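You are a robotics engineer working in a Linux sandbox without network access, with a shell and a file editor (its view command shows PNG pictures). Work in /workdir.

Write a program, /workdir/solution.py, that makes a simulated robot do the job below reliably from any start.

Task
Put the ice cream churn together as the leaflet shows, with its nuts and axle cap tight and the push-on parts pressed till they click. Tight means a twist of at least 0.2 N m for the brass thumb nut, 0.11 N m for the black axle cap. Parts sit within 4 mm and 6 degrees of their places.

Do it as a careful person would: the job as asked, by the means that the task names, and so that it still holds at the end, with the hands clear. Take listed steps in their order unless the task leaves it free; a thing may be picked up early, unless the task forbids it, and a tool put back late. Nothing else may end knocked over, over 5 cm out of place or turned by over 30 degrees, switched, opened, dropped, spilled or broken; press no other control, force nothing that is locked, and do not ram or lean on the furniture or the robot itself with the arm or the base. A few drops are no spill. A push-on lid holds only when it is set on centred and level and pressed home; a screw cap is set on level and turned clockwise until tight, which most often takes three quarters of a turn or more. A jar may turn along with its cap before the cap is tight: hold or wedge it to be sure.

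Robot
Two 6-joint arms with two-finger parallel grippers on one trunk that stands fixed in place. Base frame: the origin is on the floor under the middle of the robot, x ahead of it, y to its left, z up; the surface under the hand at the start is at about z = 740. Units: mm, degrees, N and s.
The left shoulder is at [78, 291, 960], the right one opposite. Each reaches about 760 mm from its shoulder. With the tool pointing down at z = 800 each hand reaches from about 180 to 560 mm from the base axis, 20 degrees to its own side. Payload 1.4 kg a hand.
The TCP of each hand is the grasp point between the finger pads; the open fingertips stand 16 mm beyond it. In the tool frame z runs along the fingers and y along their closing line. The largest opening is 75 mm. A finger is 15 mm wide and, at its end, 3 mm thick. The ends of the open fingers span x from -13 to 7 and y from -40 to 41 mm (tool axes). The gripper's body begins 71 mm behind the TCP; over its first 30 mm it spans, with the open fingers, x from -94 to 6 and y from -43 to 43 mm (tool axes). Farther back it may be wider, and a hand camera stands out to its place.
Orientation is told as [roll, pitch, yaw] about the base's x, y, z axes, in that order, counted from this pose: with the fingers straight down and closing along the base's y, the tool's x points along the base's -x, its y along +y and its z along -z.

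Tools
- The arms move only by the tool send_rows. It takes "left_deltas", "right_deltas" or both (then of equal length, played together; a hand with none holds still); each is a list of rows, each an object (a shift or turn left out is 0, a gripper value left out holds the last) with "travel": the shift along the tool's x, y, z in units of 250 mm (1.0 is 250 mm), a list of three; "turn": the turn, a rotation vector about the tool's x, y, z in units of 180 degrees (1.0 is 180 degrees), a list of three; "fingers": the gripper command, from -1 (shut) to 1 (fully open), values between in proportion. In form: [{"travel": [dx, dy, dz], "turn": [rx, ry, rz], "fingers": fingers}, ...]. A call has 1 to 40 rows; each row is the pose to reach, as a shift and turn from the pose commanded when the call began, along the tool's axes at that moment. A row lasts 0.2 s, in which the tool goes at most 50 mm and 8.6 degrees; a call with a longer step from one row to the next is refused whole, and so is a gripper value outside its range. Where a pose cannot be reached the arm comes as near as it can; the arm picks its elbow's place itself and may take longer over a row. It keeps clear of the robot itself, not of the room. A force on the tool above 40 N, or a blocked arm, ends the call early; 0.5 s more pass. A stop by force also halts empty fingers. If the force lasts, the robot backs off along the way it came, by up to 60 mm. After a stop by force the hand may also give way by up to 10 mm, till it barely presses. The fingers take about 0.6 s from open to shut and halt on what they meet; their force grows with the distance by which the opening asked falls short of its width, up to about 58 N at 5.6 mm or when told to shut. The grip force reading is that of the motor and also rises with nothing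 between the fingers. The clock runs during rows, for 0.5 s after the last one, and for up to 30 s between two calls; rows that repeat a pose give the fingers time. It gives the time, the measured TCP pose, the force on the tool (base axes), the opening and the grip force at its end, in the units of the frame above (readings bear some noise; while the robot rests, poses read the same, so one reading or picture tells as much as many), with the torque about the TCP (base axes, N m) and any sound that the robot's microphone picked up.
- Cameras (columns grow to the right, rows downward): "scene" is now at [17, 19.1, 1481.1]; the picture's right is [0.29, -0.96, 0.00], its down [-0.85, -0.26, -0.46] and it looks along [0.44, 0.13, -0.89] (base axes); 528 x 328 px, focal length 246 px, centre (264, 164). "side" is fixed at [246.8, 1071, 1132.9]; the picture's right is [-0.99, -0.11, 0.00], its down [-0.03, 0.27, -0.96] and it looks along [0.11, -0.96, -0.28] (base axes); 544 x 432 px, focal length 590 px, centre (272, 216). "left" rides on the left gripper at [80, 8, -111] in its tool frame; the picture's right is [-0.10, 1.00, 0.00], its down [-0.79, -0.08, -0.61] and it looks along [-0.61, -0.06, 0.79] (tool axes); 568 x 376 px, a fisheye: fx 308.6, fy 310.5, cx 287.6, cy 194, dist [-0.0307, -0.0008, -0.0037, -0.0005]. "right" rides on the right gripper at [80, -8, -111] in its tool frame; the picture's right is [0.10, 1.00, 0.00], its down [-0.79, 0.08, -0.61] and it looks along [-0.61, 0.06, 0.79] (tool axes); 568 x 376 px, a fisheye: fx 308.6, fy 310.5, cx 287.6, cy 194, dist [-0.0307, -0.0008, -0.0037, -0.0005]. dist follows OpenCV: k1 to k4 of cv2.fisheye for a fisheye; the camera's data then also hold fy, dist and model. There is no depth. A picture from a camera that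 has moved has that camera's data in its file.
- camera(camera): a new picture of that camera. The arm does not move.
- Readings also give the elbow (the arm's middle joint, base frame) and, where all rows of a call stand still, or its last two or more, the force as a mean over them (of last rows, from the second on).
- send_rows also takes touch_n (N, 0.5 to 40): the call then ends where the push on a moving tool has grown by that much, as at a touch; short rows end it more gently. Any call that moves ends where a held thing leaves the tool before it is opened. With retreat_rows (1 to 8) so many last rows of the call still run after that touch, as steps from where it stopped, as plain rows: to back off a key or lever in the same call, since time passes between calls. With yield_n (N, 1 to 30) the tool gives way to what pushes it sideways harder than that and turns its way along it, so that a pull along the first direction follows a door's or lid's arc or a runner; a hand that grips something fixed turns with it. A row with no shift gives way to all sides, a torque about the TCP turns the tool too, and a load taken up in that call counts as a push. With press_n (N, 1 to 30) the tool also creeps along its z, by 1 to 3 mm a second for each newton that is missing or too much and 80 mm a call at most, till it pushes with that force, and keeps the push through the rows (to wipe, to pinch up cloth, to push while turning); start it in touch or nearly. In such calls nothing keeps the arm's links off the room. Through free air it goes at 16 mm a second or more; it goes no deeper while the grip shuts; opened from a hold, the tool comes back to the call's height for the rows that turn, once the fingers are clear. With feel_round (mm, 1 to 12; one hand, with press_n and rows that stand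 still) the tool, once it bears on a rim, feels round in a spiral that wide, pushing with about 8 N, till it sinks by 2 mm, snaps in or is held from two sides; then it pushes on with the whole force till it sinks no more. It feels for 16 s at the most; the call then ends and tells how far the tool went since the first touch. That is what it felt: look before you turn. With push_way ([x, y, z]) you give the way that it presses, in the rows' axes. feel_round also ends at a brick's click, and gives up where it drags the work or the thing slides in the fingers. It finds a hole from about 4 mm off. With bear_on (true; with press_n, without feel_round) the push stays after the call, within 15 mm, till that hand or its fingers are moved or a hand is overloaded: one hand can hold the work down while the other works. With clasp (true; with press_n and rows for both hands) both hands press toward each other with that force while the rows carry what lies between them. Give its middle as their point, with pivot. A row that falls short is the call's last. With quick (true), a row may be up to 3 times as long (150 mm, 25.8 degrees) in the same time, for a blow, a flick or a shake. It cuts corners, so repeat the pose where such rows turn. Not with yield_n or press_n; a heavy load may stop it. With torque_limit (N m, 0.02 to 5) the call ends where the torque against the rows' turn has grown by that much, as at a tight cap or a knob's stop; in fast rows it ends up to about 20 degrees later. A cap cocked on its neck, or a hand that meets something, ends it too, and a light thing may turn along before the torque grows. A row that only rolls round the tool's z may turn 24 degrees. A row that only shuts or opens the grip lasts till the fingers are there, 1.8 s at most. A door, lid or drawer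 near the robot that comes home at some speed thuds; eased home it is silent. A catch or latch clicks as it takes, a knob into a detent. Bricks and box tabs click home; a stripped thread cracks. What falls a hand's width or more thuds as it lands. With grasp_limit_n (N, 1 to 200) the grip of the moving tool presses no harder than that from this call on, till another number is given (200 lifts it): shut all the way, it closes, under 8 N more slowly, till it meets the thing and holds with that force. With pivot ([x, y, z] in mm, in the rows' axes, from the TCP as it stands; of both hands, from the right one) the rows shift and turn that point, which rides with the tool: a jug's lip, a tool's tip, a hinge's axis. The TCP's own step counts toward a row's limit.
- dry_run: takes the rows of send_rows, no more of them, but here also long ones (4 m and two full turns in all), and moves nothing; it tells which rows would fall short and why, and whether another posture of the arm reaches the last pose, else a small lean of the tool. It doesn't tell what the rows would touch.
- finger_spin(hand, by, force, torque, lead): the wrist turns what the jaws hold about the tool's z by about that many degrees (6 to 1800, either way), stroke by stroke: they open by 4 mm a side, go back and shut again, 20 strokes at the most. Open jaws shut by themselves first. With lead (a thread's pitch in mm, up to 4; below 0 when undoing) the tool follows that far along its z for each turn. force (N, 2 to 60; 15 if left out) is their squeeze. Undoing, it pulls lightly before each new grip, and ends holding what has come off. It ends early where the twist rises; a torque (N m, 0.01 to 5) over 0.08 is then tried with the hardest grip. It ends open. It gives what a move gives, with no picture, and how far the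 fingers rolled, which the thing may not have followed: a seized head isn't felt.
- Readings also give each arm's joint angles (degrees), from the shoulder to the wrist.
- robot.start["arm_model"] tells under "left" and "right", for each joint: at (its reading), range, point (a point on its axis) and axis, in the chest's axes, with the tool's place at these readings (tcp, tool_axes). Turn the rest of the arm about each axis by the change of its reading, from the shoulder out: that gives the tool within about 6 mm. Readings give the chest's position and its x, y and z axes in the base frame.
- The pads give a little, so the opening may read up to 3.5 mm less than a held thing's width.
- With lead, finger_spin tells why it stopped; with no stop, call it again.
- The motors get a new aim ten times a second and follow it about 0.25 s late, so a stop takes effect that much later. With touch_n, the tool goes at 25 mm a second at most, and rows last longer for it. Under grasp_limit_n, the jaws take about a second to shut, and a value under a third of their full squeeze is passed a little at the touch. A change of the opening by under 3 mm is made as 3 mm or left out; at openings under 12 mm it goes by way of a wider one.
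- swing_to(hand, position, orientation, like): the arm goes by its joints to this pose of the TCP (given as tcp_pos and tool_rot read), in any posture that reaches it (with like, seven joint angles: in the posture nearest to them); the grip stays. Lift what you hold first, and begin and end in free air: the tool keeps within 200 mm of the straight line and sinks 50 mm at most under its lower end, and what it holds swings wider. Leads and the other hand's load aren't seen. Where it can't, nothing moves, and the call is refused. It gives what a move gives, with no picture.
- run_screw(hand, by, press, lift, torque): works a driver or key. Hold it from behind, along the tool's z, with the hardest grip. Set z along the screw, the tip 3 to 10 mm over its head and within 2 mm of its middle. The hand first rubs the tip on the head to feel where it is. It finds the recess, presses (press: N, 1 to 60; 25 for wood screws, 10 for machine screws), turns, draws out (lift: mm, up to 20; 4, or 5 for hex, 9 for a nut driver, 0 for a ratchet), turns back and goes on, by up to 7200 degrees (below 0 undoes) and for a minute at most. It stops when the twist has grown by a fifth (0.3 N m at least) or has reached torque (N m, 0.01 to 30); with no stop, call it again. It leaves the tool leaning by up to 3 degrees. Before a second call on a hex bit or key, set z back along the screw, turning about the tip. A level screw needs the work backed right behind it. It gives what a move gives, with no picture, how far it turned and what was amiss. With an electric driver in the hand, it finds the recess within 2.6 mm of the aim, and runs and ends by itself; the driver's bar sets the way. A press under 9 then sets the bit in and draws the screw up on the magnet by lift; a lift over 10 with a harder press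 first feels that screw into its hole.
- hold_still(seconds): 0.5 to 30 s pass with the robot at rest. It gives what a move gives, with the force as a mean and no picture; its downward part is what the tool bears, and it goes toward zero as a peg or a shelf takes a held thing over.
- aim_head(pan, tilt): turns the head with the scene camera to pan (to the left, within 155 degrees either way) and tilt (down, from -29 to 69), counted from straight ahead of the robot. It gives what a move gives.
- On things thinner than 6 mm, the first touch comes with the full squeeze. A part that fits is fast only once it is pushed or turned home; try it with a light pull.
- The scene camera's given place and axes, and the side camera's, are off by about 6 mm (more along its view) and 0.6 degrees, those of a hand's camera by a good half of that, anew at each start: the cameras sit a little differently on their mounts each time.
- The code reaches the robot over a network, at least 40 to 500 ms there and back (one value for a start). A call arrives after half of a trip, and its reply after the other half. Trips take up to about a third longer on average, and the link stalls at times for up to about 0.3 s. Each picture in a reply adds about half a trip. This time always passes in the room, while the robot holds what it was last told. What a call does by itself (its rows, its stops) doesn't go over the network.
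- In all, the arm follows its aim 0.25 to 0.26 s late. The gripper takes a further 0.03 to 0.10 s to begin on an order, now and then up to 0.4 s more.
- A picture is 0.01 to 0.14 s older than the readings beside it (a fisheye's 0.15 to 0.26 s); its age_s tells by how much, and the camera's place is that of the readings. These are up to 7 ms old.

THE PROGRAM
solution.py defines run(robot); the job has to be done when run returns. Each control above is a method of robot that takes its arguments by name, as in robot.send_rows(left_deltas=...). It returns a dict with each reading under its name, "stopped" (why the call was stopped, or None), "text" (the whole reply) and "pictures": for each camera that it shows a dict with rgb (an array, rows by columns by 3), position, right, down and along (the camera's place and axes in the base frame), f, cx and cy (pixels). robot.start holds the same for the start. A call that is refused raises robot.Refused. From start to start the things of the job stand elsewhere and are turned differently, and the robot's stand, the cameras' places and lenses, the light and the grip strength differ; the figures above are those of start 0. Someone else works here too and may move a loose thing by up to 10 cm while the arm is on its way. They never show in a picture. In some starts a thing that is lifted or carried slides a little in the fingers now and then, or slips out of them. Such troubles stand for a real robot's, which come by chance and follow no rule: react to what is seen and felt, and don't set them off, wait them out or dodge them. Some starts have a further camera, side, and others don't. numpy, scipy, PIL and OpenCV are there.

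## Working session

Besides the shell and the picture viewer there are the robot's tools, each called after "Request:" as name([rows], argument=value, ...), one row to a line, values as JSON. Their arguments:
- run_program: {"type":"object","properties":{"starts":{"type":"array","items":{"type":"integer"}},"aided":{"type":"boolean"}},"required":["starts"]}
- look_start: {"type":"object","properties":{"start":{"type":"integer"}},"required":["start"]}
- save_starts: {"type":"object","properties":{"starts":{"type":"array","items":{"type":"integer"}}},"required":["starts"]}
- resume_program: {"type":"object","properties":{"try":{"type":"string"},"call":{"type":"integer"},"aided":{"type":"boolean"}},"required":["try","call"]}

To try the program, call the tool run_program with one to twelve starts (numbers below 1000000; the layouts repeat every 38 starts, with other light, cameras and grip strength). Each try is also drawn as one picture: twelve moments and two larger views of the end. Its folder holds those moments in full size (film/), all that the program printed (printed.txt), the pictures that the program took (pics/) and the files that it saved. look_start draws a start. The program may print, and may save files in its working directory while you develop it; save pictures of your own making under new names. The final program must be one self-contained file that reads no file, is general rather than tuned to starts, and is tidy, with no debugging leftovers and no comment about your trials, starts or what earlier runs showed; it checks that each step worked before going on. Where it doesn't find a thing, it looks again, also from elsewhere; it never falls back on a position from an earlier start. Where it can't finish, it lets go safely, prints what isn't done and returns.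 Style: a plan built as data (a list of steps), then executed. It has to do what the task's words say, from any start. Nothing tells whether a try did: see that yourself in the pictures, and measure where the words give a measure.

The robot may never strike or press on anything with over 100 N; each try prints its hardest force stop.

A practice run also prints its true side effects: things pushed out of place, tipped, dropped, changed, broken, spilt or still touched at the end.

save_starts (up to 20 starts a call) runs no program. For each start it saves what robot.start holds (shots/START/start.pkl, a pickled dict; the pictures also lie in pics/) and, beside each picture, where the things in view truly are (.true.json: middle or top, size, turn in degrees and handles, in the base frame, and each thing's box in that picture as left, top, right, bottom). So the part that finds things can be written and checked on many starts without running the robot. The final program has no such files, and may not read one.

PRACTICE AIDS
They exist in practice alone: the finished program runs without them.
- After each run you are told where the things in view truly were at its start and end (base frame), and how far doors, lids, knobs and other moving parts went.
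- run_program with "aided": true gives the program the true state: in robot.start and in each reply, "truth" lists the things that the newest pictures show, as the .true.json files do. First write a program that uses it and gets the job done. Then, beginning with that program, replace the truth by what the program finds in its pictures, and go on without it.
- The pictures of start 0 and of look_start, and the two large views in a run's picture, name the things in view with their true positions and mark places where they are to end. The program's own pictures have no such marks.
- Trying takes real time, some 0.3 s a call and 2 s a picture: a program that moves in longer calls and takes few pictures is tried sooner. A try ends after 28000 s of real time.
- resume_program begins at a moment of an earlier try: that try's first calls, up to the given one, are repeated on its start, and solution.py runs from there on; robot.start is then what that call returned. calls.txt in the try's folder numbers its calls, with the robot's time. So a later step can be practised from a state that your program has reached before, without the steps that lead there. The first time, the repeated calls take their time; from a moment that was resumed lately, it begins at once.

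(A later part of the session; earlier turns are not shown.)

```bash
cd /workdir && cat src/k_handle.py && cat dev/t48.py
```

```text
# ---------------------------------------------------------------- picking up and putting down

def marks_of(thing):
    points = thing.shape.outline(thing.shape.centre + 300 * thing.pose[2, :3] + 1)[0]
    return apply(thing.pose, points[::len(points) // 20 + 1])


def locate_part(room, thing, views, reach):
    return find_again(Chart(views, thing.middle - reach, thing.middle + reach), thing, room.others(thing))


def locate_churn(room, pail, views, reach):
    """Measures all that is mounted, after a search if the pail has been moved. Tells whether it is there."""
    def locked():
        for view in views:
            view.nudge = np.zeros(6)
            view.place()
        return np.median([lock_on(view, room.churn, room.things) for view in views]) > 0.28

    if not locked():
        found = search(Chart(views, pail.middle - reach, pail.middle + reach), "pail", room.others(*room.churn), UPRIGHT)
        shifts = at(*found.middle[:2], pail.pose[2, 3]) @ rz(np.arange(360)) @ inv(level(pail.pose))
        shift = shifts[sum(edge_score(views, thing.kind, shifts @ thing.pose) for thing in room.churn).argmax()]
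        room.shift_churn(shift)
        if not locked():
            room.shift_churn(inv(shift))
            return False
    for view in views:
        view.scatter = View.SCATTER
    for reaches in (2,), (3, 2, 1.5):
        respin(views, room.churn, room.things, 50)
        for thing in room.churn:
            if thing.kind in SPINNING:
                respin(views, [thing], room.things, PERIODS[thing.kind])
            place = thing.step.seats(room)[0] if thing.step else level(pail.pose, TABLE)
            thing.expect(pose(origin(place)) @ rz(heading(axis(thing.pose, 0))), SEATED)
        adjust(views, room.churn, reaches, room.things)
    return True


def seek_out(room, arm, thing, like, locate):
    """Finds a thing near where it was last seen and returns close views of it, or None.
    Where it has gone, looks again from farther off."""
    extra = 0
    room.make_way(arm)
    arm.open(Arm.WIDEST)
    for _ in range(5):
        middle = thing.middle
        views = room.look_at(arm, marks_of(thing), 150 + thing.shape.radius + extra, 3, like)
        if not locate(room, thing, views, thing.shape.radius + 70 + extra):
            if extra > 150:
                break
            extra += 100
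        elif extra or norm(thing.middle - middle) > 25:
            extra = 0
        else:
            return views
    return None


def inspect(room, arm, thing, like):
    if views := seek_out(room, arm, thing, like, locate_part):
        thing.expect_at_rest(1)
        adjust(views, [thing], (2, 1.5, 1.5), room.things)
    return views


def inspect_churn(room, arm):
    if views := seek_out(room, arm, room.mounted("pail"), arm.q, locate_churn):
        return views
    raise Trouble("the pail is nowhere to be seen")


def take_hold(room, thing, grasp, views):
    """Brings the open fingers to a part, with a last look from close by, and shuts them on it."""
    arm, group = grasp.arm, room.churn if thing.mounted else [thing]
    arm.open(grasp.hold.width + grasp.hold.slack + 16)
    room.go(arm, arm.joints(thing.pose @ grasp.tool @ at(z=-32)), rest=3)
    view, match = arm.look(), thing.match
    if lock_on(view, group, room.things) < 0.5 * match and thing.sightings > 30:
        raise Trouble(f"the {thing.kind} has moved")
    if not thing.mounted:
        view.scatter = 1.5 * View.SCATTER
        thing.expect_at_rest(1)
        adjust(views + [view], [thing], (2, 1.5), room.things)
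    arm.steer_by(view)
    tool = thing.pose @ grasp.tool
    arm.slide(tool, 0.2)
    for within in (2.5, 4.5):
        arm.settle(tool, PAD, 0.6, tries=3)
        if norm(apply(arm.tool, PAD) - apply(tool, PAD)) < within:
            break
    else:
        raise Trouble(f"the fingers did not get to the {thing.kind}")
    arm.shut(grasp.hold.force)
    if not grasp.hold.met(arm.opening):
        raise Trouble(f"the fingers missed the {thing.kind}")


def fit_in_hand(room, thing, view):
    """Fits a held part to a view, searching more widely if it matches worse than before. Returns how far
    it is off its expected place, along the camera's ray and across."""
    mount, usual = view.arm.calibration.mount, thing.match
    for spread in IN_HAND, (6, 0.3, 6, 2, 12, 2):
        start, found = thing.pose, []
        for move in likely_moves(view, [thing], room.things, spread, inv(mount) @ pose(PAD)):
            thing.pose = mount @ move @ inv(mount) @ start
            adjust([view], [thing], (3, 2, 1.5), room.things, steady=True)
            found.append((thing.match * (0.92 if found else 1), thing.pose))
        thing.match, thing.pose = max(found, key=lambda pair: pair[0])
        if thing.match > 0.7 * usual:
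            break
    off = thing.middle - apply(thing.expected, thing.shape.centre)
    return dot(off, thing.ray), norm(np.cross(off, thing.ray))


def pick(room, thing, grasp, views):
    arm = grasp.arm
    take_hold(room, thing, grasp, views)
    off = (apply(inv(arm.tool) @ thing.pose @ grasp.tool, PAD) - PAD) * [1, 0, 1]
    arm.held, thing.holder, thing.hold, thing.farther = thing, arm, grasp.hold, 0
    thing.pose = pose(off) @ inv(grasp.tool)
    thing.expect(thing.pose, IN_HAND, grasp.tool @ pose(PAD))
    thing.farther = np.clip(fit_in_hand(room, thing, arm.look())[0], -3.5, 3.5)
    thing.pose = pose(-thing.farther * thing.ray) @ thing.pose
    thing.expect(thing.pose, IN_HAND, thing.frame)
    low = arm.q
    room.rise(arm)
    if thing.kind not in WEIGHTS and arm.reply[arm.name + "_contact_force"][2] < -4.7:
        arm.lead(low, 0.1)
        release(room, arm)
        raise Trouble(f"something came along with the {thing.kind}")


def follow(room, thing, view):
    """Measures a held part again, since it may have slid in the fingers. A small shift that shows
    only in its size is not to be trusted."""
    if not thing.hold.met(view.opening):
        raise Trouble(f"the {thing.kind} has slipped")
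    along, across = fit_in_hand(room, thing, view)
    if across < 1.2 and abs(along) < 3.5:
        thing.pose = pose(-along * thing.ray) @ thing.pose


def release(room, arm):
    """Eases off, opens the fingers and lifts them clear."""
    arm.relax()
    if thing := arm.held:
        thing.pose, thing.holder, arm.held = arm.tool @ thing.pose, None, None
    arm.open(arm.opening + 12)
    room.rise(arm)


def easiest(room, arm, ends, rise):
    """Which of the ends the held part is best taken to."""
    tools = ends @ inv(arm.held.pose)
    gaps = room.clearance(arm, tools, arm.opening + 8, ["table"], load=False)
    ease = np.minimum(arm.margin(tools, rise), 3 * (gaps + 2))
    if ease.max() <= 0:
        raise Trouble(f"the {arm.held.kind} sits badly in the fingers")
    return (10 / np.maximum(ease, 0.01) + blindness(room, tools)).argmin()


def put_down(room, arm, ends):
    """Sets the held part on the table."""
    thing = arm.held
    end = ends[easiest(room, arm, ends, 22)]
    room.go(arm, arm.joints(at(z=22) @ end @ inv(thing.pose)), rest=3)
    if thing.hold.met(arm.opening):
        follow(room, thing, arm.look())
    arm.slide(end @ inv(thing.pose), 0.1)
    arm.bear(1.5)
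    release(room, arm)


def set_aside(room, arm):
    """Puts the held part on a free spot, upright if that can be done."""
    thing = arm.held
    for rest, more in itertools.product(RESTS, (0, 60)):
        ends = pose(free_spots(room, thing, more))[:, None] @ resting(thing.kind, rz(ROUND) @ rest)
        with contextlib.suppress(Trouble):
            return put_down(room, arm, ends.reshape(-1, 4, 4))
    raise Trouble(f"there is no place for the {thing.kind}")


def fetch(room, thing, step):
    """Takes a part in a grasp that can set it on its seat, by way of the table if need be.
    Where it has been moved, other parts may have been moved too."""
    seats = step.seats(room)
    for _ in range(6):
        grasp, middle = plan_move(room, thing, seats, step.rise, room.arms), thing.middle
        arm = grasp.arm or min(room.arms, key=lambda arm: norm(arm.base - middle[:2]))
        views = inspect(room, arm, thing, arm.joints(thing.pose @ grasp.tool) if grasp.arm else arm.q)
        loose = [other for other in room.things if other.kind in HOLDS and not other.mounted]
        if not views:
            if thing not in survey_again(room, loose):
                raise Trouble(f"the {thing.kind} is nowhere to be seen")
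        elif norm(thing.middle - middle) > 25 and len(loose) > 1:
            survey_again(room, [other for other in loose if other is not thing])
        elif (grasp := plan_move(room, thing, seats, step.rise, [arm])).arm:
            pick(room, thing, grasp, views)
            if grasp.ends is seats:
                return
            put_down(room, arm, grasp.ends)
    raise Trouble(f"no hand can take the {thing.kind} to its place")


def draw_near(room):
    """Drags the pail to where the hands can work on it, if it stands badly."""
    pail = room.mounted("pail")
    if norm(pail.middle - room.workplace) > 25 and (goal := better_pail_place(room)) is not None:
        if arm := plan_grasp(room, pail, pail.pose, goal[None], 20, room.arms).arm:
            drag(room, arm, pail, goal)
    room.workplace = pail.middle


def drag(room, arm, pail, goal):
    start, views = pail.middle, inspect_churn(room, arm)
    grasp = plan_grasp(room, pail, pail.pose, goal[None], 20, [arm])
    if norm(pail.middle - start) > 10 or not grasp.arm:
        raise Trouble("the pail has moved")
    take_hold(room, pail, grasp, views)
    tool = inv(pail.pose) @ arm.tool
    goal[2, 3] = pail.pose[2, 3]
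    arm.lead(arm.joints(pail.pose @ twist(np.linspace(0, untwist(inv(pail.pose) @ goal), 12)[1:]) @ tool), 0.12)
    for _ in range(4):
        if norm(origin(arm.tool @ inv(tool)) - origin(goal)) > 10:
            arm.glide(arm.aim + 0.6 * (arm.joints(goal @ tool) - arm.q), 0.1)
    room.shift_churn(level(arm.tool @ inv(tool), TABLE) @ inv(level(pail.pose, TABLE)))
    release(room, arm)
    inspect_churn(room, arm)
from fv import *
import multiprocessing as mp
class R(Room):
    def __init__(s,T): s.things=T
def f(s):
    run=f'034_{s}'; F={}
    for e in fitsof(run):
        if e['by']=='locate_churn': F[e['views'][-1]['n']]=e
    o=[]; rng=np.random.default_rng(s); seen=set()
    for n,e in F.items():
        cnt=sum(t['fit'] for t in e['things'])
        if cnt in seen or cnt not in(1,2,3,4,5,7,10): continue
        seen.add(cnt); row=[]
        for d in (0,rng.uniform(4,10),-rng.uniform(10,22)):
            V,T=getfit(run,e); T.sort(key=lambda t:t.kind!='pail'); nuts=0
            for t in T:
                t.mounted=t.fit
                if t.fit and t.kind!='pail': t.step=min([p for p in PLAN if p.part==t.kind],key=lambda p:abs(p.gates[-1].x-apply(inv(T[0].pose),t.middle)[0]))
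            room=R(T); p=T[0]; room.shift_churn(p.pose@rz(d)@inv(p.pose)); t0=time.time()
            ok=locate_churn(room,p,V,200); tr=[t for v in V for t in v.truth if 'pail' in t['name']][-1]
            row.append('%d%s'%(round(wrap(heading(axis(p.pose,0))-tr['yaw'],180)),'' if ok else 'X'))
        o.append(f'{cnt}:'+','.join(row))
    print(s,*o,'%.1f'%(time.time()-t0),flush=True)
with mp.Pool(2) as p: p.map(f,[30,0,1,4,7,15,19,22,24,27,34,37],1)
```

```bash
cd /workdir && cat src/e_fit.py src/c_view.py && cat dev/fv.py dev/p1.py
```

```text
# ---------------------------------------------------------------- fitting shapes to pictures

# How far a thing may be off where it is expected: shifts along and turns about x, y and z.
LOOSE = (8, 8, 5, 5, 5, 30)
SEATED = (2, 2, 0.7, 0.3, 0.3, 2)
IN_HAND = (1.5, 0.3, 1.5, 1.5, 3, 2)
FIXED = (0.01,) * 6


def carry(t):
    """Matrix that tells a small shift and turn of the frame `t` in the frame around it."""
    r = t[:3, :3]
    return np.block([[r, np.radians(np.cross(origin(t), r.T).T)], [0 * r, r]])


def edge_offsets(view, pixels, normals, reach):
    """How far from each pixel the picture has an edge, along the normal, and how strong that is."""
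    steps = np.arange(-reach - 1, reach + 1.01, 0.5)
    across = pixels[:, None] + steps[:, None] * normals[:, None]
    along = (normals[:, ::-1] * [-1.2, 1.2])[:, None]
    strips = sample(view.smooth, np.array([across - along, across, across + along])).astype(np.float32)
    rise = norm((strips[:, :, 2:] - strips[:, :, :-2]).mean(0))
    slant = norm(strips[2] - strips[0])[:, 2:-2] / 2.4
    before, peak, after, steps = rise[:, :-2], rise[:, 1:-1], rise[:, 2:], steps[2:-2]
    merit = np.sqrt(peak) * np.exp(-1.4 * (steps / reach) ** 2) * ((peak > before) & (peak >= after) & (peak > 4 + slant))
    best = np.arange(len(pixels)), merit.argmax(1)
    shift = (before - after)[best] / np.minimum((before - 2 * peak + after)[best], -1e-6) / 4
    return np.where(merit[best] > 0, [steps[best[1]] + shift, peak[best]], 0)


def edge_terms(view, placed, points, directions, reach, masked=True):
    """For edge points of a thing that is `placed` in the camera's frame: how each moves with the
    thing, how far it is off the picture's edge (px), and how much it counts."""
    p = apply(placed, points)
    seen = sample(view.clear, view.project(p)) >= masked
    pixels = view.project(p[seen])
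    slopes = (view.project(p[seen, None] + 0.01 * placed[:3, :3].T) - pixels[:, None]) / 0.01
    normals = unit((directions[seen, :, None] * slopes).sum(1))[:, ::-1] * [-1, 1]
    slopes = dot(slopes, normals[:, None])
    offsets, strength = edge_offsets(view, pixels, normals, reach)
    scale = 0.15 + 0.25 * reach
    weights = strength ** 2 / (strength ** 2 + 100) / (scale ** 2 + offsets ** 2)
    return np.c_[slopes, np.radians(np.cross(points[seen], slopes))], offsets, weights


def calibrate_mount(arm, views):
    """Finds where the fingers truly stand before their camera."""
    points, directions = finger_shape(views[0].opening).edges.transpose(1, 0, 2)
    mount = arm.calibration.mount
    for reach in (24, 16, 10, 6, 4, 2, 2, 1.5):
        terms = [edge_terms(view, inv(mount), points, directions, reach, masked=False) for view in views]
        slopes, offsets, weights = map(np.concatenate, zip(*terms))
        normal = slopes.T * weights @ slopes + np.diag([0, 0, 0, 50, 50, 50])
        mount = twist(-np.linalg.solve(normal, slopes.T * weights @ offsets)) @ mount
    arm.calibration = Calibration(arm.side, mount)
    return np.median(abs(offsets))


class Thing:
    """A part and its pose: in the room, or in the tool frame of the arm that holds it.

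    A held part is seen from one side only; it looks `farther` from the camera than it is. `hints` are
    poses off the table at which it is also looked for. `step` is the step of the plan that fits it,
    `misses` how often that has failed, and `turned` how far it has been screwed on.
    """

    def __init__(self, kind, place):
        self.kind, self.shape, self.pose, self.mounted = kind, SHAPES[kind], place, kind == "pail"
        self.holder, self.hold, self.farther, self.match, self.sightings = None, None, 0.0, 0.0, 0
        self.hints, self.step, self.misses, self.turned = [], None, 0, 0
        self.expect(place, LOOSE)

    @property
    def middle(self):
        return apply(self.pose, self.shape.centre)

    @property
    def ray(self):
        """The way from its holder's camera to a held part."""
        return unit(self.middle - origin(self.holder.calibration.mount))

    def expect(self, place, spread, frame=np.eye(4)):
        """Tells the fits where it should be, and how far it may stray in a frame that is fixed to it."""
        self.expected, self.spread, self.frame = place, np.array(spread, float), frame

    def expect_at_rest(self, spread):
        """Expects it flat on the table or on a board, if it nearly is."""
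        up = self.pose[2, :3]
        flat = np.sign(up[2]) * UP if abs(up[2]) > 0.7 else unit(up * [1, 1, 0])
        place = self.pose @ pose(self.shape.centre, turn(np.degrees(np.cross(flat, up)))) @ pose(-self.shape.centre)
        foot = apply(place, self.shape.hull)[:, 2].min() if flat[2] < 1 else place[2, 3]
        drop = min(TABLE - foot, BOARD - foot, key=abs)
        if angle(up, flat) * self.shape.radius < 100 and abs(drop) < 6:
            self.expect(at(z=drop) @ place, (8, 8, spread, spread, spread, 30), pose(rotation=place[:3, :3].T))
        else:
            self.expect(self.pose, LOOSE)

    def distance(self, points):
        return self.shape.distance(apply(inv(self.pose), points))

    def seen_from(self, view):
        if not self.holder:
            return inv(view.camera) @ self.pose
        return inv(view.arm.calibration.mount) @ pose(self.farther * self.ray) @ self.pose

    def visible(self, view, others):
        """Points and directions of its edges that the view may show."""
        placed = self.seen_from(view)
        middle = apply(placed, self.shape.centre)
        if self.holder not in (None, view.arm) or middle[2] + self.shape.radius < 0.55 * norm(middle) \
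                or norm(middle) > 450 + 2 * self.shape.radius:
            return np.zeros((2, 0, 3))
        edges = self.shape.outline(origin(inv(placed)))
        for other in others:
            if other is not self and other.holder in (None, view.arm) and other.kind != "cover":
                there = other.seen_from(view)
                centre = apply(there, other.shape.centre)
                if np.radians(angle(centre, middle)) < 1.2 * (other.shape.radius / norm(centre) + self.shape.radius / norm(middle)):
                    edges = edges[:, ~other.shape.hides(apply(inv(there) @ placed, edges[0]), origin(inv(there)))]
        return edges


def adjust(views, things, reaches, others=(), arms=(), steady=False):
    """Fits the things, and the calibration of `arms`, to the edges in the views. Each round looks
    for edges within its reach (px). Leaves in `match` the share of each thing's edges that were seen."""
    first_arm, first_view = 6 * len(things), 6 * len(things) + 18 * len(arms)
    size = first_view + 6 * len(views)
    for reach in reaches:
        normal, pull, tally = np.zeros((size, size)), np.zeros(size), np.zeros((len(things), 2))

        def add(rows, slopes, offsets, weights):
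            normal[:] += rows.T @ (slopes.T * weights @ slopes) @ rows
            pull[:] += rows.T @ (slopes.T * weights @ offsets)

        for i, thing in enumerate(things):
            off = untwist(inv(thing.pose @ thing.frame) @ thing.expected @ thing.frame)
            add(np.eye(6, size, 6 * i), carry(inv(thing.frame)), off, 1 / (thing.spread ** 2 + off ** 2 / 6))
        for i, arm in enumerate(arms):
            add(np.eye(18, size, first_arm + 18 * i), np.eye(18),
                Calibration.USUAL - arm.calibration.errors, Calibration.SPREAD ** -2)
        moves = np.concatenate([np.zeros((len(views), 6, first_arm)), *[camera_slopes(arm, views) for arm in arms],
                                np.eye(6 * len(views)).reshape(len(views), 6, -1)], -1)
        for j, view in enumerate(views):
            add(np.eye(6, size, first_view + 6 * j), np.eye(6), -view.nudge, view.scatter ** -2)
            for i, thing in enumerate(things):
                slopes, offsets, weights = edge_terms(view, thing.seen_from(view), *thing.visible(view, others), reach)
                if len(offsets):
                    rows = np.eye(6, size, 6 * i) - (0 if thing.holder else carry(inv(thing.seen_from(view))) @ moves[j])
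                    add(rows, slopes, offsets, weights / (1 + len(offsets) / 150))
                    tally[i] += (weights * (0.15 + 0.25 * reach) ** 2).sum(), len(offsets)
        step, free = np.zeros(size), first_view if steady else size
        step[:free] = np.linalg.solve(normal[:free, :free], pull[:free])
        for thing, change, (hits, count) in zip(things, step[:first_arm].reshape(-1, 6), tally):
            thing.pose, thing.match, thing.sightings = thing.pose @ twist(change), hits / (count + 10), count
        for arm, change in zip(arms, step[first_arm:first_view].reshape(-1, 18)):
            arm.calibration = arm.calibration.changed(change)
        for view, change in zip(views, step[first_view:].reshape(-1, 6)):
            if not steady:
                view.nudge = view.nudge + change
                view.place()


# ---------------------------------------------------------------- pictures

FINGER = np.array([(6, 27, -68), (6.44, 22.75, -50), (6.11, 7.51, -12.66), (5.95, 2.68, 14.87), (5.57, 0, 14.44),
                   (-4.81, 0, 14.58), (-14.82, 0, 4), (-25.07, 0.45, -8), (-46.41, 1.94, -32), (-80, 2, -70)])


def sample(image, pixels):
    flat = np.asarray(pixels, np.float32).reshape(-1, 2)
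    rows = np.pad(flat, ((0, 512 - len(flat) % 512), (0, 0))).reshape(-1, 512, 2)
    out = cv2.remap(image, rows, None, cv2.INTER_LINEAR, borderMode=cv2.BORDER_CONSTANT)
    return out.reshape((-1,) + image.shape[2:])[:len(flat)].reshape(pixels.shape[:-1] + image.shape[2:])


def grain(rgb, clear):
    """For each pixel: cosine and sine of twice the direction of its edge, if any, and whether it is clear."""
    u, v = (cv2.Sobel(rgb, cv2.CV_32F, i, 1 - i, scale=0.125) for i in (1, 0))
    uu, vv, uv = (cv2.transform(a * b, np.ones((1, 3))) * clear for a, b in ((u, u), (v, v), (u, v)))
    return cv2.merge([(vv - uu) / (uu + vv + 50), -2 * uv / (uu + vv + 50), np.float32(clear)])


class View:
    """A picture of a hand's fisheye camera, with the posture that it was taken in."""

    SCATTER = np.array([0.3, 0.3, 0.3, 0.07, 0.07, 0.07])

    def __init__(self, arm, picture):
        self.arm, self.q, self.swing, self.opening = arm, arm.q, arm.swing, arm.opening
        self.rgb = np.asarray(picture["rgb"], np.uint8)
        self.smooth = cv2.GaussianBlur(self.rgb, (0, 0), 0.6)
        self.focal = np.array([picture["f"], picture["fy"]], np.float32)
        self.centre = np.array([picture["cx"], picture["cy"]], np.float32)
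        self.dist = [float(k) for k in picture["dist"]]
        camera = arm.calibration.tool(self.q, self.swing) @ arm.calibration.mount
        self.nudge, self.scatter = untwist(inv(camera) @ arm.drift @ camera), self.SCATTER
        self.place()

    def place(self):
        """`nudge` is what this one picture lies off the calibrated arm."""
        self.camera = self.arm.calibration.tool(self.q, self.swing) @ self.arm.calibration.mount @ twist(self.nudge)
        self.tool = self.camera @ inv(self.arm.calibration.mount)

    @cached_property
    def clear(self):
        """1 where the picture shows the room, 0 on the gripper and the border."""
        mask = np.zeros(self.rgb.shape[:2], np.uint8)
        cv2.circle(mask, tuple(map(int, self.centre)), 315, 1, -1)
        mask[:3] = mask[-3:] = mask[:, :3] = mask[:, -3:] = 0
        finger = FINGER + self.opening / 2 * Y
        palm = np.array([(0, -45, -62), (0, 45, -62), (6, 66, -66), (-15, 66, -100), (-15, -66, -100), (6, -66, -66)])
        for corners in (finger, finger * [1, -1, 1], palm):
            points = np.linspace(corners, np.roll(corners, -1, 0), 6, axis=1).reshape(-1, 3)
            outline = [np.int32(self.project(apply(inv(self.arm.calibration.mount), points)).round())]
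            cv2.polylines(cv2.fillPoly(mask, outline, 0), outline, True, 0, 6)
        return mask

    @cached_property
    def grain(self):
        """The picture's grain, blurred and at half size."""
        return cv2.resize(cv2.GaussianBlur(grain(self.smooth, self.clear), (0, 0), 1), None, fx=0.5, fy=0.5)

    def bend(self, theta):
        k, t = self.dist, np.minimum(theta * theta, 2.5)
        return 1 + t * (k[0] + t * (k[1] + t * (k[2] + t * k[3])))

    def project(self, p):
        """Pixels of points given in the camera's frame."""
        r = np.hypot(p[..., 0], p[..., 1]) + 1e-6
        theta = np.arctan2(r, p[..., 2])
        return p[..., :2] * (theta * self.bend(theta) / r)[..., None] * self.focal + self.centre

    def rays(self, pixels):
        flat = (pixels - self.centre) / self.focal
        theta = norm(flat)
        for _ in range(4):
            theta = norm(flat) / self.bend(theta)
        return np.concatenate([unit(flat) * np.sin(theta)[..., None], np.cos(theta)[..., None]], -1)


def camera_slopes(arm, views):
    """How each view's camera moves, in its own frame, with each of the arm's errors."""
    q, swing = np.array([v.q for v in views]), np.array([v.swing for v in views])
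    cameras = np.array([c.tool(q, swing) @ c.mount for c in
                        [arm.calibration] + [arm.calibration.changed(0.01 * e) for e in np.eye(18)]])
    mine = np.array([v.arm is arm for v in views])
    return np.moveaxis(untwist(inv(cameras[0]) @ cameras[1:]), 0, -1) / 0.01 * mine[:, None, None]


def matched_rays(views):
    """Pairs of views and the rays along which both see the same detail."""
    sift, found = cv2.SIFT_create(500, contrastThreshold=0.025), []
    for view in views:
        keys, marks = sift.detectAndCompute(cv2.cvtColor(view.rgb, cv2.COLOR_RGB2GRAY), view.clear)
        found.append((np.array([k.pt for k in keys]) - 0.25, marks))
    pairs, rays = [], []
    for i, j in itertools.combinations(range(len(views)), 2):
        if min(len(found[i][0]), len(found[j][0])) > 1:
            for best, second in cv2.BFMatcher().knnMatch(found[i][1], found[j][1], k=2):
                a, b = found[i][0][best.queryIdx], found[j][0][best.trainIdx]
                if best.distance < 0.7 * second.distance and norm(a - b) > 8:
                    pairs.append((i, j))
                    rays.append((views[i].rays(a), views[j].rays(b)))
    return np.array(pairs), np.array(rays)


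def calibrate_by_details(arms, views):
    """First calibration: rays to the same detail have to meet."""
    pairs, rays = matched_rays(views)

    def misses(cameras):
        way = (cameras[pairs][..., :3, :3] @ rays[..., None])[..., 0]
        base = unit(origin(cameras)[pairs[:, 0]] - origin(cameras)[pairs[:, 1]])
        planes = np.cross(way, base[:, None])
        return np.degrees(dot(planes[:, 0], way[:, 1]) / norm(norm(planes)))

    spread = np.tile(Calibration.SPREAD, len(arms))
    for scale in np.geomspace(3, 0.15, 12):
        cameras = np.array([v.camera for v in views])
        slopes = np.concatenate([camera_slopes(arm, views) for arm in arms], -1)
        miss = misses(cameras)
        slope = np.array([misses(cameras @ twist(0.01 * s)) - miss for s in np.moveaxis(slopes, -1, 0)]).T / 0.01
        off = np.concatenate([arm.calibration.errors - Calibration.USUAL for arm in arms])
        step = np.zeros(len(off))
        for _ in range(4):
            weight = 0.3 / (scale ** 2 + (miss + slope @ step) ** 2) / (1 + ((miss + slope @ step) / scale / 3) ** 2)
            step = -np.linalg.solve(slope.T * weight @ slope + np.diag(spread ** -2),
                                    slope.T * weight @ miss + off / spread ** 2)
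        for arm, change in zip(arms, step.reshape(len(arms), -1)):
            arm.calibration = arm.calibration.changed(change)
        for view in views:
            view.place()
    return len(miss), np.mean(abs(miss) < 0.3)
"""python3 dev/fv.py RUN call [call...] : whole-picture overlays of the last fit that used that view"""
from offh import *
from plays import loadall
import json
from PIL import Image
class A: drift=np.eye(4)
def rundir(r): return glob.glob(f'/workdir/runs/{r}*')[0] if '_' not in r else f'/workdir/runs/{r.replace("_","_start")}'
@cache
def pics(run):
    d=rundir(run); calls=[int(l.split()[0]) for l in open(d+'/calls.txt') if l.split()[-1]=='camera']
    fs=sorted([f for f in glob.glob(d+'/pics/*.png') if not os.path.basename(f).startswith('000_')],key=lambda f:int(os.path.basename(f).split('_')[0]))
    return dict(zip(calls[::-1],fs[::-1]))
@cache
def fitsof(run): return loadall(rundir(run)+'/fits.pkl')
def picture(run,n):
    f=pics(run)[n]; p=json.load(open(f[:-4]+'.json')); p['rgb']=np.array(Image.open(f).convert('RGB')); return p
def getfit(run,f):
    arms={}; V=[]
    for v in f['views']:
        if v['n'] not in pics(run): continue
        a=arms.setdefault(v['h'],A()); a.name=v['h']; a.side=SIDES[a.name]; a.calibration=Calibration(a.side,*v['cal']); a.q=v['q']; a.swing=v['swing']; a.opening=v['opening']
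        w=View(a,picture(run,v['n'])); w.nudge=v['nudge']; w.place(); w.truth=v['truth']; w.n=v['n']; V.append(w)
    T=[]
    for t in f['things']:
        th=Thing(t['kind'],t['pose']); th.holder=t['holder'] and arms.get(t['holder'],A()); th.fit=t['fit']; th.match=t['match']; th.farther=t.get('farther',0); th.expect(*t['prior']); T.append(th)
    return V,T
def lastfit(run,n,by=None): return [f for f in fitsof(run) if f['views'][-1]['n']==n and by in (None,f['by'])][-1]
def overlay(v,T,k=1.4,box=None,gamma=.75):
    uv=[v.project(apply(t.seen_from(v),t.shape.outline(origin(inv(t.seen_from(v))))[0])) for t in T if t.holder in(None,v.arm)]
    return dots(v,np.concatenate(uv+[np.zeros((0,2))]),box,k,gamma=gamma)
if __name__=='__main__':
    ims=[]
    for a in sys.argv[1:]:
        if '_' in a: run=a; continue
        V,T=getfit(run,lastfit(run,int(a))); v=V[-1]
        T2=[t for t in T if t.fit or t.holder]
        print(a,[(t.kind,round(t.match,2),t.visible(v,T).shape[1]) for t in T2])
        ims.append(overlay(v,T2))
    mont(ims,'/workdir/v/a.png',2)
exec(open('/workdir/dev/offh.py').read())
os.chdir('/workdir'); from tools_truth import truth as truth_of
NAMES={'wooden churn pail':'pail','cream can':'can','white dasher':'dasher','can lid':'lid','green gear bridge':'bridge','brass thumb nut':'nut','large yellow gear':'large gear','small orange gear':'small gear','clear gear cover':'cover','green crank':'crank','red crank grip':'grip','black axle cap':'cap'}
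SIZES={'pail':75,'can':50,'dasher':69.5,'lid':11,'bridge':25,'nut':7.5,'large gear':14,'small gear':5,'cover':9.5,'crank':12.5,'grip':19,'cap':8}
class Fake: pass
def world(s,gy=0):
    r=Fake(); r.start=pickle.load(open(f'shots/{s}/start.pkl','rb')); room=Room(r); T=truth_of(s)
    for a in room.arms: a.q=Arm.PARKED
    room.spots=Chart([],(150,-650),(880,750)).spots; P=room.spots
    blue=[t for t in T if 'blue' in t['name']][0]; bare=P[...,0]>blue['centre'][0]-175
    for t in T:
        k=NAMES.get(t['name'])
        if 'board' in t['name']:
            p=apply(inv(pose(t['centre'])@rz(t['yaw'])),P); bare&=~((abs(p[...,0])<120)&(abs(p[...,1])<150))
        if k:
            R=rz(t['yaw']-90*(k=='crank'))
            if k=='grip': R=rz(t['yaw']+gy)@LYING
            th=Thing(k,pose(t['centre'])@R@at(-28.5*(k=='crank'),0,-SIZES[k])); th.pose[2,3]=max(th.pose[2,3],740); room.things.append(th)
    room.bare=3*cv2.distanceTransform(np.pad(np.uint8(bare),1),cv2.DIST_L2,5)[1:-1,1:-1]
    room.boards=0*room.bare; p=room.mounted('pail'); room.things.append(Thing('leaflet',at(blue['centre'][0]+250,origin(p.pose)[1]+20,TABLE)))
    return room
def f(s):
    room=world(s,90*(s%4)); o=f'{s}:'; t0=time.time()
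    for st in PLAN:
        b=better_pail_place(room) if st is PLAN[0] else None; pail=room.mounted('pail')
        if b is not None:
            g=plan_grasp(room,pail,pail.pose,b[None],5,room.arms); d=untwist(inv(pail.pose)@b)
            o+=f" [drag {norm(d[:2]):.0f}/{d[5]:.0f} c{g.cost:.0f} L{norm(origin(b)[:2]-[60,300]):.0f} R{norm(origin(b)[:2]-[60,-300]):.0f}]"
            if g.arm:
                D=b@inv(pail.pose)
                for t in room.churn: t.pose=D@t.pose
        th=[t for t in room.things if t.kind==st.part and not t.mounted][0]; seats=st.seats(room); o+=' '+st.part[:2]
        for i in range(3):
            g=plan_move(room,th,seats,st.rise,room.arms)
            if not g.arm: o+='=FAIL'; break
            o+=f"{g.arm.name[0].upper()}{g.cost:.0f}"
            if g.ends is seats: o+=f"/{angle(axis(g.tool),-UP):.0f}"; break
            th.pose=g.ends[0]; o+='>'
        th.pose=seats[np.argmin(strain(g.arm,seats@g.tool,st.rise))] if g.arm else seats[0]; th.mounted=True
        if st.torque:
            try: a,tools=plan_stroke(room,th,th.pose); o+=f"({a.name[0]}{3*len(tools)-3}/{angle(axis(tools[0]),-UP):.0f})"
            except Trouble: o+='(NOSTROKE)'
    print(o,f'{time.time()-t0:.0f}s',flush=True)
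if __name__=='__main__':
    import multiprocessing as mp
    with mp.Pool(2) as p: p.map(f,[int(a) for a in sys.argv[1:]] or range(38),1)
```

```bash
cd /workdir && cat src/j_grasp.py src/m_plan.py
```

```text
# ---------------------------------------------------------------- choosing grasps

PAD = np.array([-0.5, 0, 9])
ROUND, ACROSS = tuple(range(0, 360, 15)), (0, 180)


@dataclass(frozen=True)
class Hold:
    """A way to hold a part: where the pads' ends meet it, how wide it is there, and the grip force."""
    point: tuple
    width: float
    force: float = 50
    yaws: tuple = ROUND
    tilts: range = range(-50, 55, 5)
    around: tuple = (0,)
    cost: float = 0
    roll: float = 0

    @property
    def slack(self):
        """How much wider a part is to fingers that meet it askew."""
        return round(12 * abs(np.sin(np.radians(2 * self.roll))))

    def met(self, opening):
        return max(self.width - 4, 1) < opening < self.width + self.slack + 3

    def tool(self, yaw, tilt):
        """The tool's pose in the part's frame. A tilted finger holds higher, since its corner dips."""
        return (pose(self.point) @ rx(self.roll) @ at(z=4 * abs(np.sin(np.radians(tilt))))
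                @ rz(yaw) @ ry(180 - tilt) @ pose(-PAD))


HOLDS = {
    "pail": [Hold((0, 73.3, 99), 9, 58, ACROSS, range(0, 60, 5), ROUND)],
    "can": [Hold((0, 40.5, 91), 4, 50, ACROSS, range(0, 60, 5), ROUND),
            Hold((0, 40.5, 95), 4, 58, ACROSS, range(55, 75, 5), ROUND, cost=1)],
    "dasher": [Hold((0, 0, 79), 14), Hold((0, 0, 112), 8, tilts=range(0, 85, 5), cost=0.5)],
    "lid": [Hold((0, 0, 16.5), 26)],
    "bridge": [Hold((x, 0, 8.5), 54, yaws=ACROSS, cost=abs(x - 10) / 40) for x in (-10, 10, 25, 50)]
    + [Hold((36, 0, 22), 8, 58, cost=1)],
    "nut": [Hold((0, 0, 9), 26), Hold((0, 0, 13), 26, cost=0.7)],
    "large gear": [Hold((0, 0, 18), 20.6)],
    "small gear": [Hold((0, 0, 7.6), 24)],
    "cover": [Hold((x, 0, 12), 60, 35, ACROSS, cost=abs(x) / 20) for x in (-15, 0, 15)],
    "crank": [Hold((0, 0, 7.6), 28, yaws=tuple(yaw for yaw in ROUND if abs(wrap(yaw, 180)) <= 30))],
    "cap": [Hold((0, 0, 8), 23.6)],
    "grip": [Hold((0, 0, 20), 23, tilts=range(-90, 150, 5)), Hold((0, 0, 8), 22, tilts=range(30, 150, 5), cost=1),
             Hold((0, 0, 19), 38, 20, ACROSS, range(1), range(0, 360, 3), cost=4, roll=90)]
    + [Hold((0, 0, 19), width, 30, ACROSS, range(-150, 155, 4), range(0, 360, 4), cost=7, roll=roll)
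       for width, roll in ((23, 33), (38, 70), (38, 55))],
}


@dataclass
class Grasp:
    """`tool` is the tool's pose in the part's frame; `ends` are the poses that the part may be taken to."""
    cost: float = np.inf
    arm: Arm = None
    hold: Hold = None
    tool: np.ndarray = None
    ends: np.ndarray = None

    def __lt__(self, other):
        return self.cost < other.cost


@cache
def hold_poses(kind, hold):
    """The tool's poses in the part's frame in which the open hand clears the part."""
    around, yaw, tilt = grid(hold.around, hold.yaws, hold.tilts)
    tools = rz(around) @ hold.tool(yaw, tilt)
    balls = hand_balls(hold.width + hold.slack + 10)
    return tools[(SHAPES[kind].distance(apply(tools, balls[:, :3])) - balls[:, 3]).min(1) > 1.5]


def strain(arm, tools, rise):
    """How awkward it is to be at these tool poses and `rise` above them; infinite where it can't be done."""
    margin = arm.margin(tools, rise)
    return np.where(margin > 2, 6 / np.maximum(margin, 1), np.inf) + (angle(axis(tools), -UP) / 40) ** 2


def crowding(room, arm, tools, opening, spare):
    gap = room.clearance(arm, tools, opening, (*spare, "table"), load=False)
    return np.where(gap > 0.5, 3 / np.clip(gap, 0.5, 8), np.inf)


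def scraping(room, tools, hold):
    """How near the closing fingertips would come to the blue board, and most of all to its rim."""
    gone = np.outer((-1, 1), (hold.width + hold.slack) / 2 + np.arange(-1, 12, 3)).ravel()
    tips = apply(tools, np.array([(x, y, z) for x, z in ((6, 15), (-5, 15), (-14, 2)) for y in gone]))
    floor = np.maximum(BOARD + 1 - tips[..., 2], 0) * (room.board_around(tips) > 0)
    rim = np.maximum(4 - SHAPES["board"].distance(apply(inv(room.board), tips)), 0)
    return floor.max(-1) + rim.max(-1) ** 2 / 3


def blindness(room, tools):
    """How badly the camera would see the churn: past the fingers, or from too low an angle."""
    behind = dot(axis(tools, 0)[..., :2], (origin(tools) - room.mounted("pail").middle)[..., :2])
    low = angle(2 * axis(tools, 0) - 3 * axis(tools), UP) - 45
    return np.clip(behind / 90, 0, 1) + (np.maximum(low, 0) / 22) ** 2


def cheapest(costs, surcharge, batch=40, rounds=12):
    """Cost and index of the best choice, working out the slow surcharge only where it can matter."""
    order, best = np.argsort(costs)[:batch * rounds], (np.inf, 0)
    for some in np.split(order, range(batch, len(order), batch)):
        some = some[costs[some] < best[0] - 0.5]
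        if len(some):
            best = min(best, *zip(costs[some] + surcharge(some), some))
    return best


def plan_grasp(room, thing, start, ends, rise, arms):
    """The best grasp to take a part from its start to one of the ends, coming from `rise` above it.
    After each miss, chance has more of a say."""
    best, moving = Grasp(), room.churn if thing.mounted else [thing]
    for arm, hold in itertools.product(arms, HOLDS[thing.kind]):
        if hold.cost > best.cost or hold.slack and ends[0, 2, 2] > 0.7:
            continue
        tools, opening = hold_poses(thing.kind, hold), hold.width + hold.slack + 16
        first = hold.cost + np.maximum(strain(arm, start @ tools, 12), strain(arm, start @ tools @ at(z=-32), 0))
        first += scraping(room, start @ tools, hold) + room.rng.uniform(0, 2 * thing.misses, len(tools))
        for back in (0, 32):
            tools, first = tools[first < np.inf], first[first < np.inf]
            if len(tools):
                first += crowding(room, arm, start @ tools @ at(z=-back), opening, [thing]) / 2
        tools, first = tools[first < np.inf], first[first < np.inf]
        if len(tools):
            lasts = (ends @ tools[:, None]).reshape(-1, 4, 4)
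            cost, choice = cheapest(np.repeat(first, len(ends)) + 2 * strain(arm, lasts, rise) + blindness(room, lasts),
                                    lambda some: crowding(room, arm, lasts[some], hold.width + 8, moving))
            best = min(best, Grasp(cost, arm, hold, tools[choice // len(ends)], ends))
    return best


def resting(kind, rests):
    """Poses of a part that rests these ways up on the table, with its middle over the origin."""
    rests = rests @ pose(-SHAPES[kind].centre)
    return at(z=TABLE - apply(rests, SHAPES[kind].hull)[..., 2].min(-1)) @ rests


def free_spots(room, thing, more=0):
    """Shifts to places on the table or the blue board where a part can wait: those within easiest
    reach of either arm and of both, and some more."""
    spots = room.spots[::5, ::5].reshape(-1, 3)
    spots = spots + np.outer(room.board_around(spots) > 0, (BOARD - TABLE) * UP)
    reach = norm(thing.shape.hull[:, :2] - thing.shape.centre[:2]).max()
    gaps = [other.distance(spots + z * UP) for other in room.others(thing) for z in (BOARD + 5, BOARD + 115)]
    gap = np.min([spots[:, 1] - WALL, *gaps], 0) - reach
    free = np.minimum(np.maximum(room.bare_around(spots), room.board_around(spots)) - reach, gap) > 25
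    spots, gap = spots[free], gap[free]
    if not len(spots):
        return spots
    far = np.array([abs(norm(spots[:, :2] - arm.base) - 400) + np.maximum(130 - gap, 0) for arm in room.arms])
    return spots[np.unique([*far.argmin(1), far.max(0).argmin(), *room.rng.integers(len(spots), size=more)])]


def plan_move(room, thing, seats, rise, arms):
    """The grasp that takes a part to its seat or, where that is awkward, to a place from where it is easy."""
    best = direct = plan_grasp(room, thing, thing.pose, seats, rise, arms)
    least = direct.cost - 1
    if least < 6.5:
        return best
    rests = rz(np.arange(0, PERIODS[thing.kind], 45))
    if thing.pose[2, 2] < 0.7:
        rests = np.r_[rests, rz(np.arange(0, 360, 45)) @ LYING]
    for spot, rest in itertools.product(free_spots(room, thing), resting(thing.kind, rests)):
        place = pose(spot) @ rest
        ends = place @ rz(np.arange(0, 360, 15 if PERIODS[thing.kind] < 90 else PERIODS[thing.kind]))
        onward = plan_grasp(room, thing, place, seats, rise, room.arms).cost
        if onward < least:
            first = plan_grasp(room, thing, thing.pose, ends, 15, arms)
            if first.cost / 2 + onward < least:
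                best, least = first, first.cost / 2 + onward
    return best


def pail_trouble(room, places):
    """How hard it would be to work on the pail at these poses."""
    loose, cost = [thing for thing in room.things if not thing.mounted and not thing.step], 0
    for arm in room.arms:
        out = origin(places)[..., :2] - arm.base
        crosswise = np.sin(np.radians(heading(out) - heading(axis(places, 0)))) ** 2
        share = sum(np.sign(thing.middle[1]) == arm.side for thing in loose if thing.kind in HOLDS) / 8
        cost = cost + share * (np.maximum(norm(out) - 420, 0) / 50) ** 2 * (1 + crosswise)
    for thing in loose:
        gap = norm(origin(places)[..., None, :2] - apply(thing.pose, thing.shape.hull[::9])[:, :2]).min(-1)
        cost = cost + (np.maximum(165 - gap, 0) / 35) ** 2
    return cost + (np.maximum(300 - origin(places)[..., 0], 0) / 30) ** 2


def better_pail_place(room):
    """A pose to which the pail is worth dragging across the bare table, or None."""
    start = level(room.mounted("pail").pose)
    shifts = np.c_[*grid(range(-200, 50, 10), range(-200, 200, 10), 0)]
    ways = origin(start) + np.linspace(0 * shifts, shifts, 8)
    room_left = [room.bare_around(ways) - 85]
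    room_left += [thing.distance(ways + 15 * UP) - (115 if thing.shape.radius > 60 else 85) for thing in room.others(*room.churn)]
    shifts = shifts[np.all([left >= np.minimum(left[0] - 1, 0) for left in room_left], (0, 1))]
    which, spin = grid(range(len(shifts)), range(-60, 61, 15))
    places = pose(shifts[which]) @ start @ rz(spin)
    costs = pail_trouble(room, places) + norm(shifts[which]) / 80 + abs(spin) / 90
    return places[costs.argmin()] if costs.min() < pail_trouble(room, start) - 1.5 else None


def plan_stroke(room, thing, place):
    """The arm, and the tool's poses every 3 degrees in the part's frame, for the best clockwise stroke."""
    hold, best = HOLDS[thing.kind][0], (0, None, None)
    for arm, tilt in itertools.product(room.arms, range(-10, 55, 5)):
        tools = hold.tool(np.arange(540, 0, -3), tilt)
        good = arm.margin(place @ tools, 30) > 6
        if good.any():
            good[good] = crowding(room, arm, place @ tools[good], hold.width + 12, [thing]) < np.inf
        for ok, run in itertools.groupby(range(len(tools)), good.__getitem__):
            run = list(run)
            run = run[max(len(run) - 61, 0) // 2:][:61]
            if ok and len(run) > 6 and len(run) / (1 + abs(tilt) / 30) > best[0]:
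                best = len(run) / (1 + abs(tilt) / 30), arm, tools[run]
    if not best[0]:
        raise Trouble(f"no hand can turn the {thing.kind}")
    return best[1:]


# ---------------------------------------------------------------- the plan

@dataclass(frozen=True)
class Gate:
    """The top of a peg or a hole, at `x` and `z` on a mounted part. A part that comes within `play`
    of its middle slides on by `travel`. Where its yaw counts too, that acts on this `lever`."""
    on: str
    x: float
    z: float
    play: float
    travel: float
    lever: float = 0

    @property
    def swings(self):
        return self.on in SPINNING and self.x != 0

    def place(self, room):
        return level(room.mounted(self.on).pose @ at(self.x, 0, self.z))


@dataclass(frozen=True)
class Step:
    """A part comes from `rise` above its seat, passes the gates and sits `depth` below the last one.
    There it may stand `loose` and need centring, have to `click`, or have to be screwed down a thread
    of this `pitch` to a `torque` (N m)."""
    part: str
    gates: list
    depth: float
    rise: float
    yaws: tuple = ROUND
    loose: bool = False
    click: bool = False
    pitch: float = 0
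    torque: float = 0

    def seats(self, room):
        return self.gates[-1].place(room) @ at(z=-self.depth) @ rz(self.yaws)


PLAN = [
    Step("can", [Gate("pail", 0, 18, 2, 8)], depth=8, rise=112, loose=True),
    Step("dasher", [Gate("can", 0, 100, 1.5, 96)], depth=96, rise=108, loose=True),
    Step("lid", [Gate("dasher", 0, 138.6, 1, 42), Gate("can", 0, 100, 1.5, 6)], depth=6, rise=60),
    Step("bridge", [Gate("pail", 0, 150, 1, 20, lever=90)], depth=20, rise=34, yaws=ACROSS),
    Step("nut", [Gate("pail", 90, 150, 0.9, 4.5)], depth=12, rise=25, pitch=1.25, torque=0.2),
    Step("nut", [Gate("pail", -90, 150, 0.9, 4.5)], depth=12, rise=25, pitch=1.25, torque=0.2),
    Step("small gear", [Gate("dasher", 0, 138.6, 0.9, 7)], depth=10.6, rise=23, click=True),
    Step("large gear", [Gate("bridge", 36, 49.6, 0.9, 37)], depth=37.6, rise=50),
    Step("cover", [Gate("bridge", 22, 12, 1.2, 3, lever=40)], depth=4, rise=52, yaws=(0,), click=True),
    Step("crank", [Gate("bridge", 36, 40, 0.9, 9)], depth=12, rise=33, yaws=(-90, -100, -80), click=True),
    Step("cap", [Gate("bridge", 36, 49.6, 0.9, 4.6)], depth=8.6, rise=21, pitch=1, torque=0.11),
    Step("grip", [Gate("crank", 60, 24, 0.9, 11)], depth=14, rise=26, click=True),
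]
ATTEMPTS = 6


def free_hands(room):
    """After a trouble: lifts each hand that was at work, and sets aside what it still holds."""
    for arm in room.arms:
        if part := arm.held:
            arm.relax(rest=10)
        if part and not part.mounted and arm.opening > 1:
            room.rise(arm)
            set_aside(room, arm)
        elif norm(arm.q - Arm.PARKED) > 5:
            release(room, arm)
            if part and not part.mounted:
                part.pose = at(*part.middle[:2]) @ resting(part.kind, UPRIGHT)


def recover(room):
    free_hands(room)
    inspect_churn(room, room.busy_arm)


def carry_out(room, step, part):
    if not part.mounted:
        if part.misses < ATTEMPTS / 2:
            draw_near(room)
        fetch(room, part, step)
        Fitting(room, part.holder, step).run()
    if step.torque:
        Screwing(room, part, step).run()
    check_seat(room, part, step)


def persist(room, step):
    """Carries a step out, recovering from troubles and trying again."""
    part = next(thing for thing in room.things if thing.kind == step.part and not thing.mounted)
    while part.misses < ATTEMPTS:
        try:
            if part.misses:
                recover(room)
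            return carry_out(room, step, part)
        except MISHAPS as trouble:
            print(f"{step.part}: {trouble}")
            part.misses += 1
    raise Trouble(f"the {step.part} could not be fitted")


def run(robot):
    room, left = Room(robot), list(PLAN)
    try:
        survey(room)
        while left:
            persist(room, left[0])
            left.pop(0)
        print("The churn is put together.")
    except MISHAPS as trouble:
        print(f"Stopped: {trouble}. Not done: {', '.join(step.part for step in left)}.")
        with contextlib.suppress(*MISHAPS):
            free_hands(room)
    with contextlib.suppress(*MISHAPS):
        room.make_way()
```

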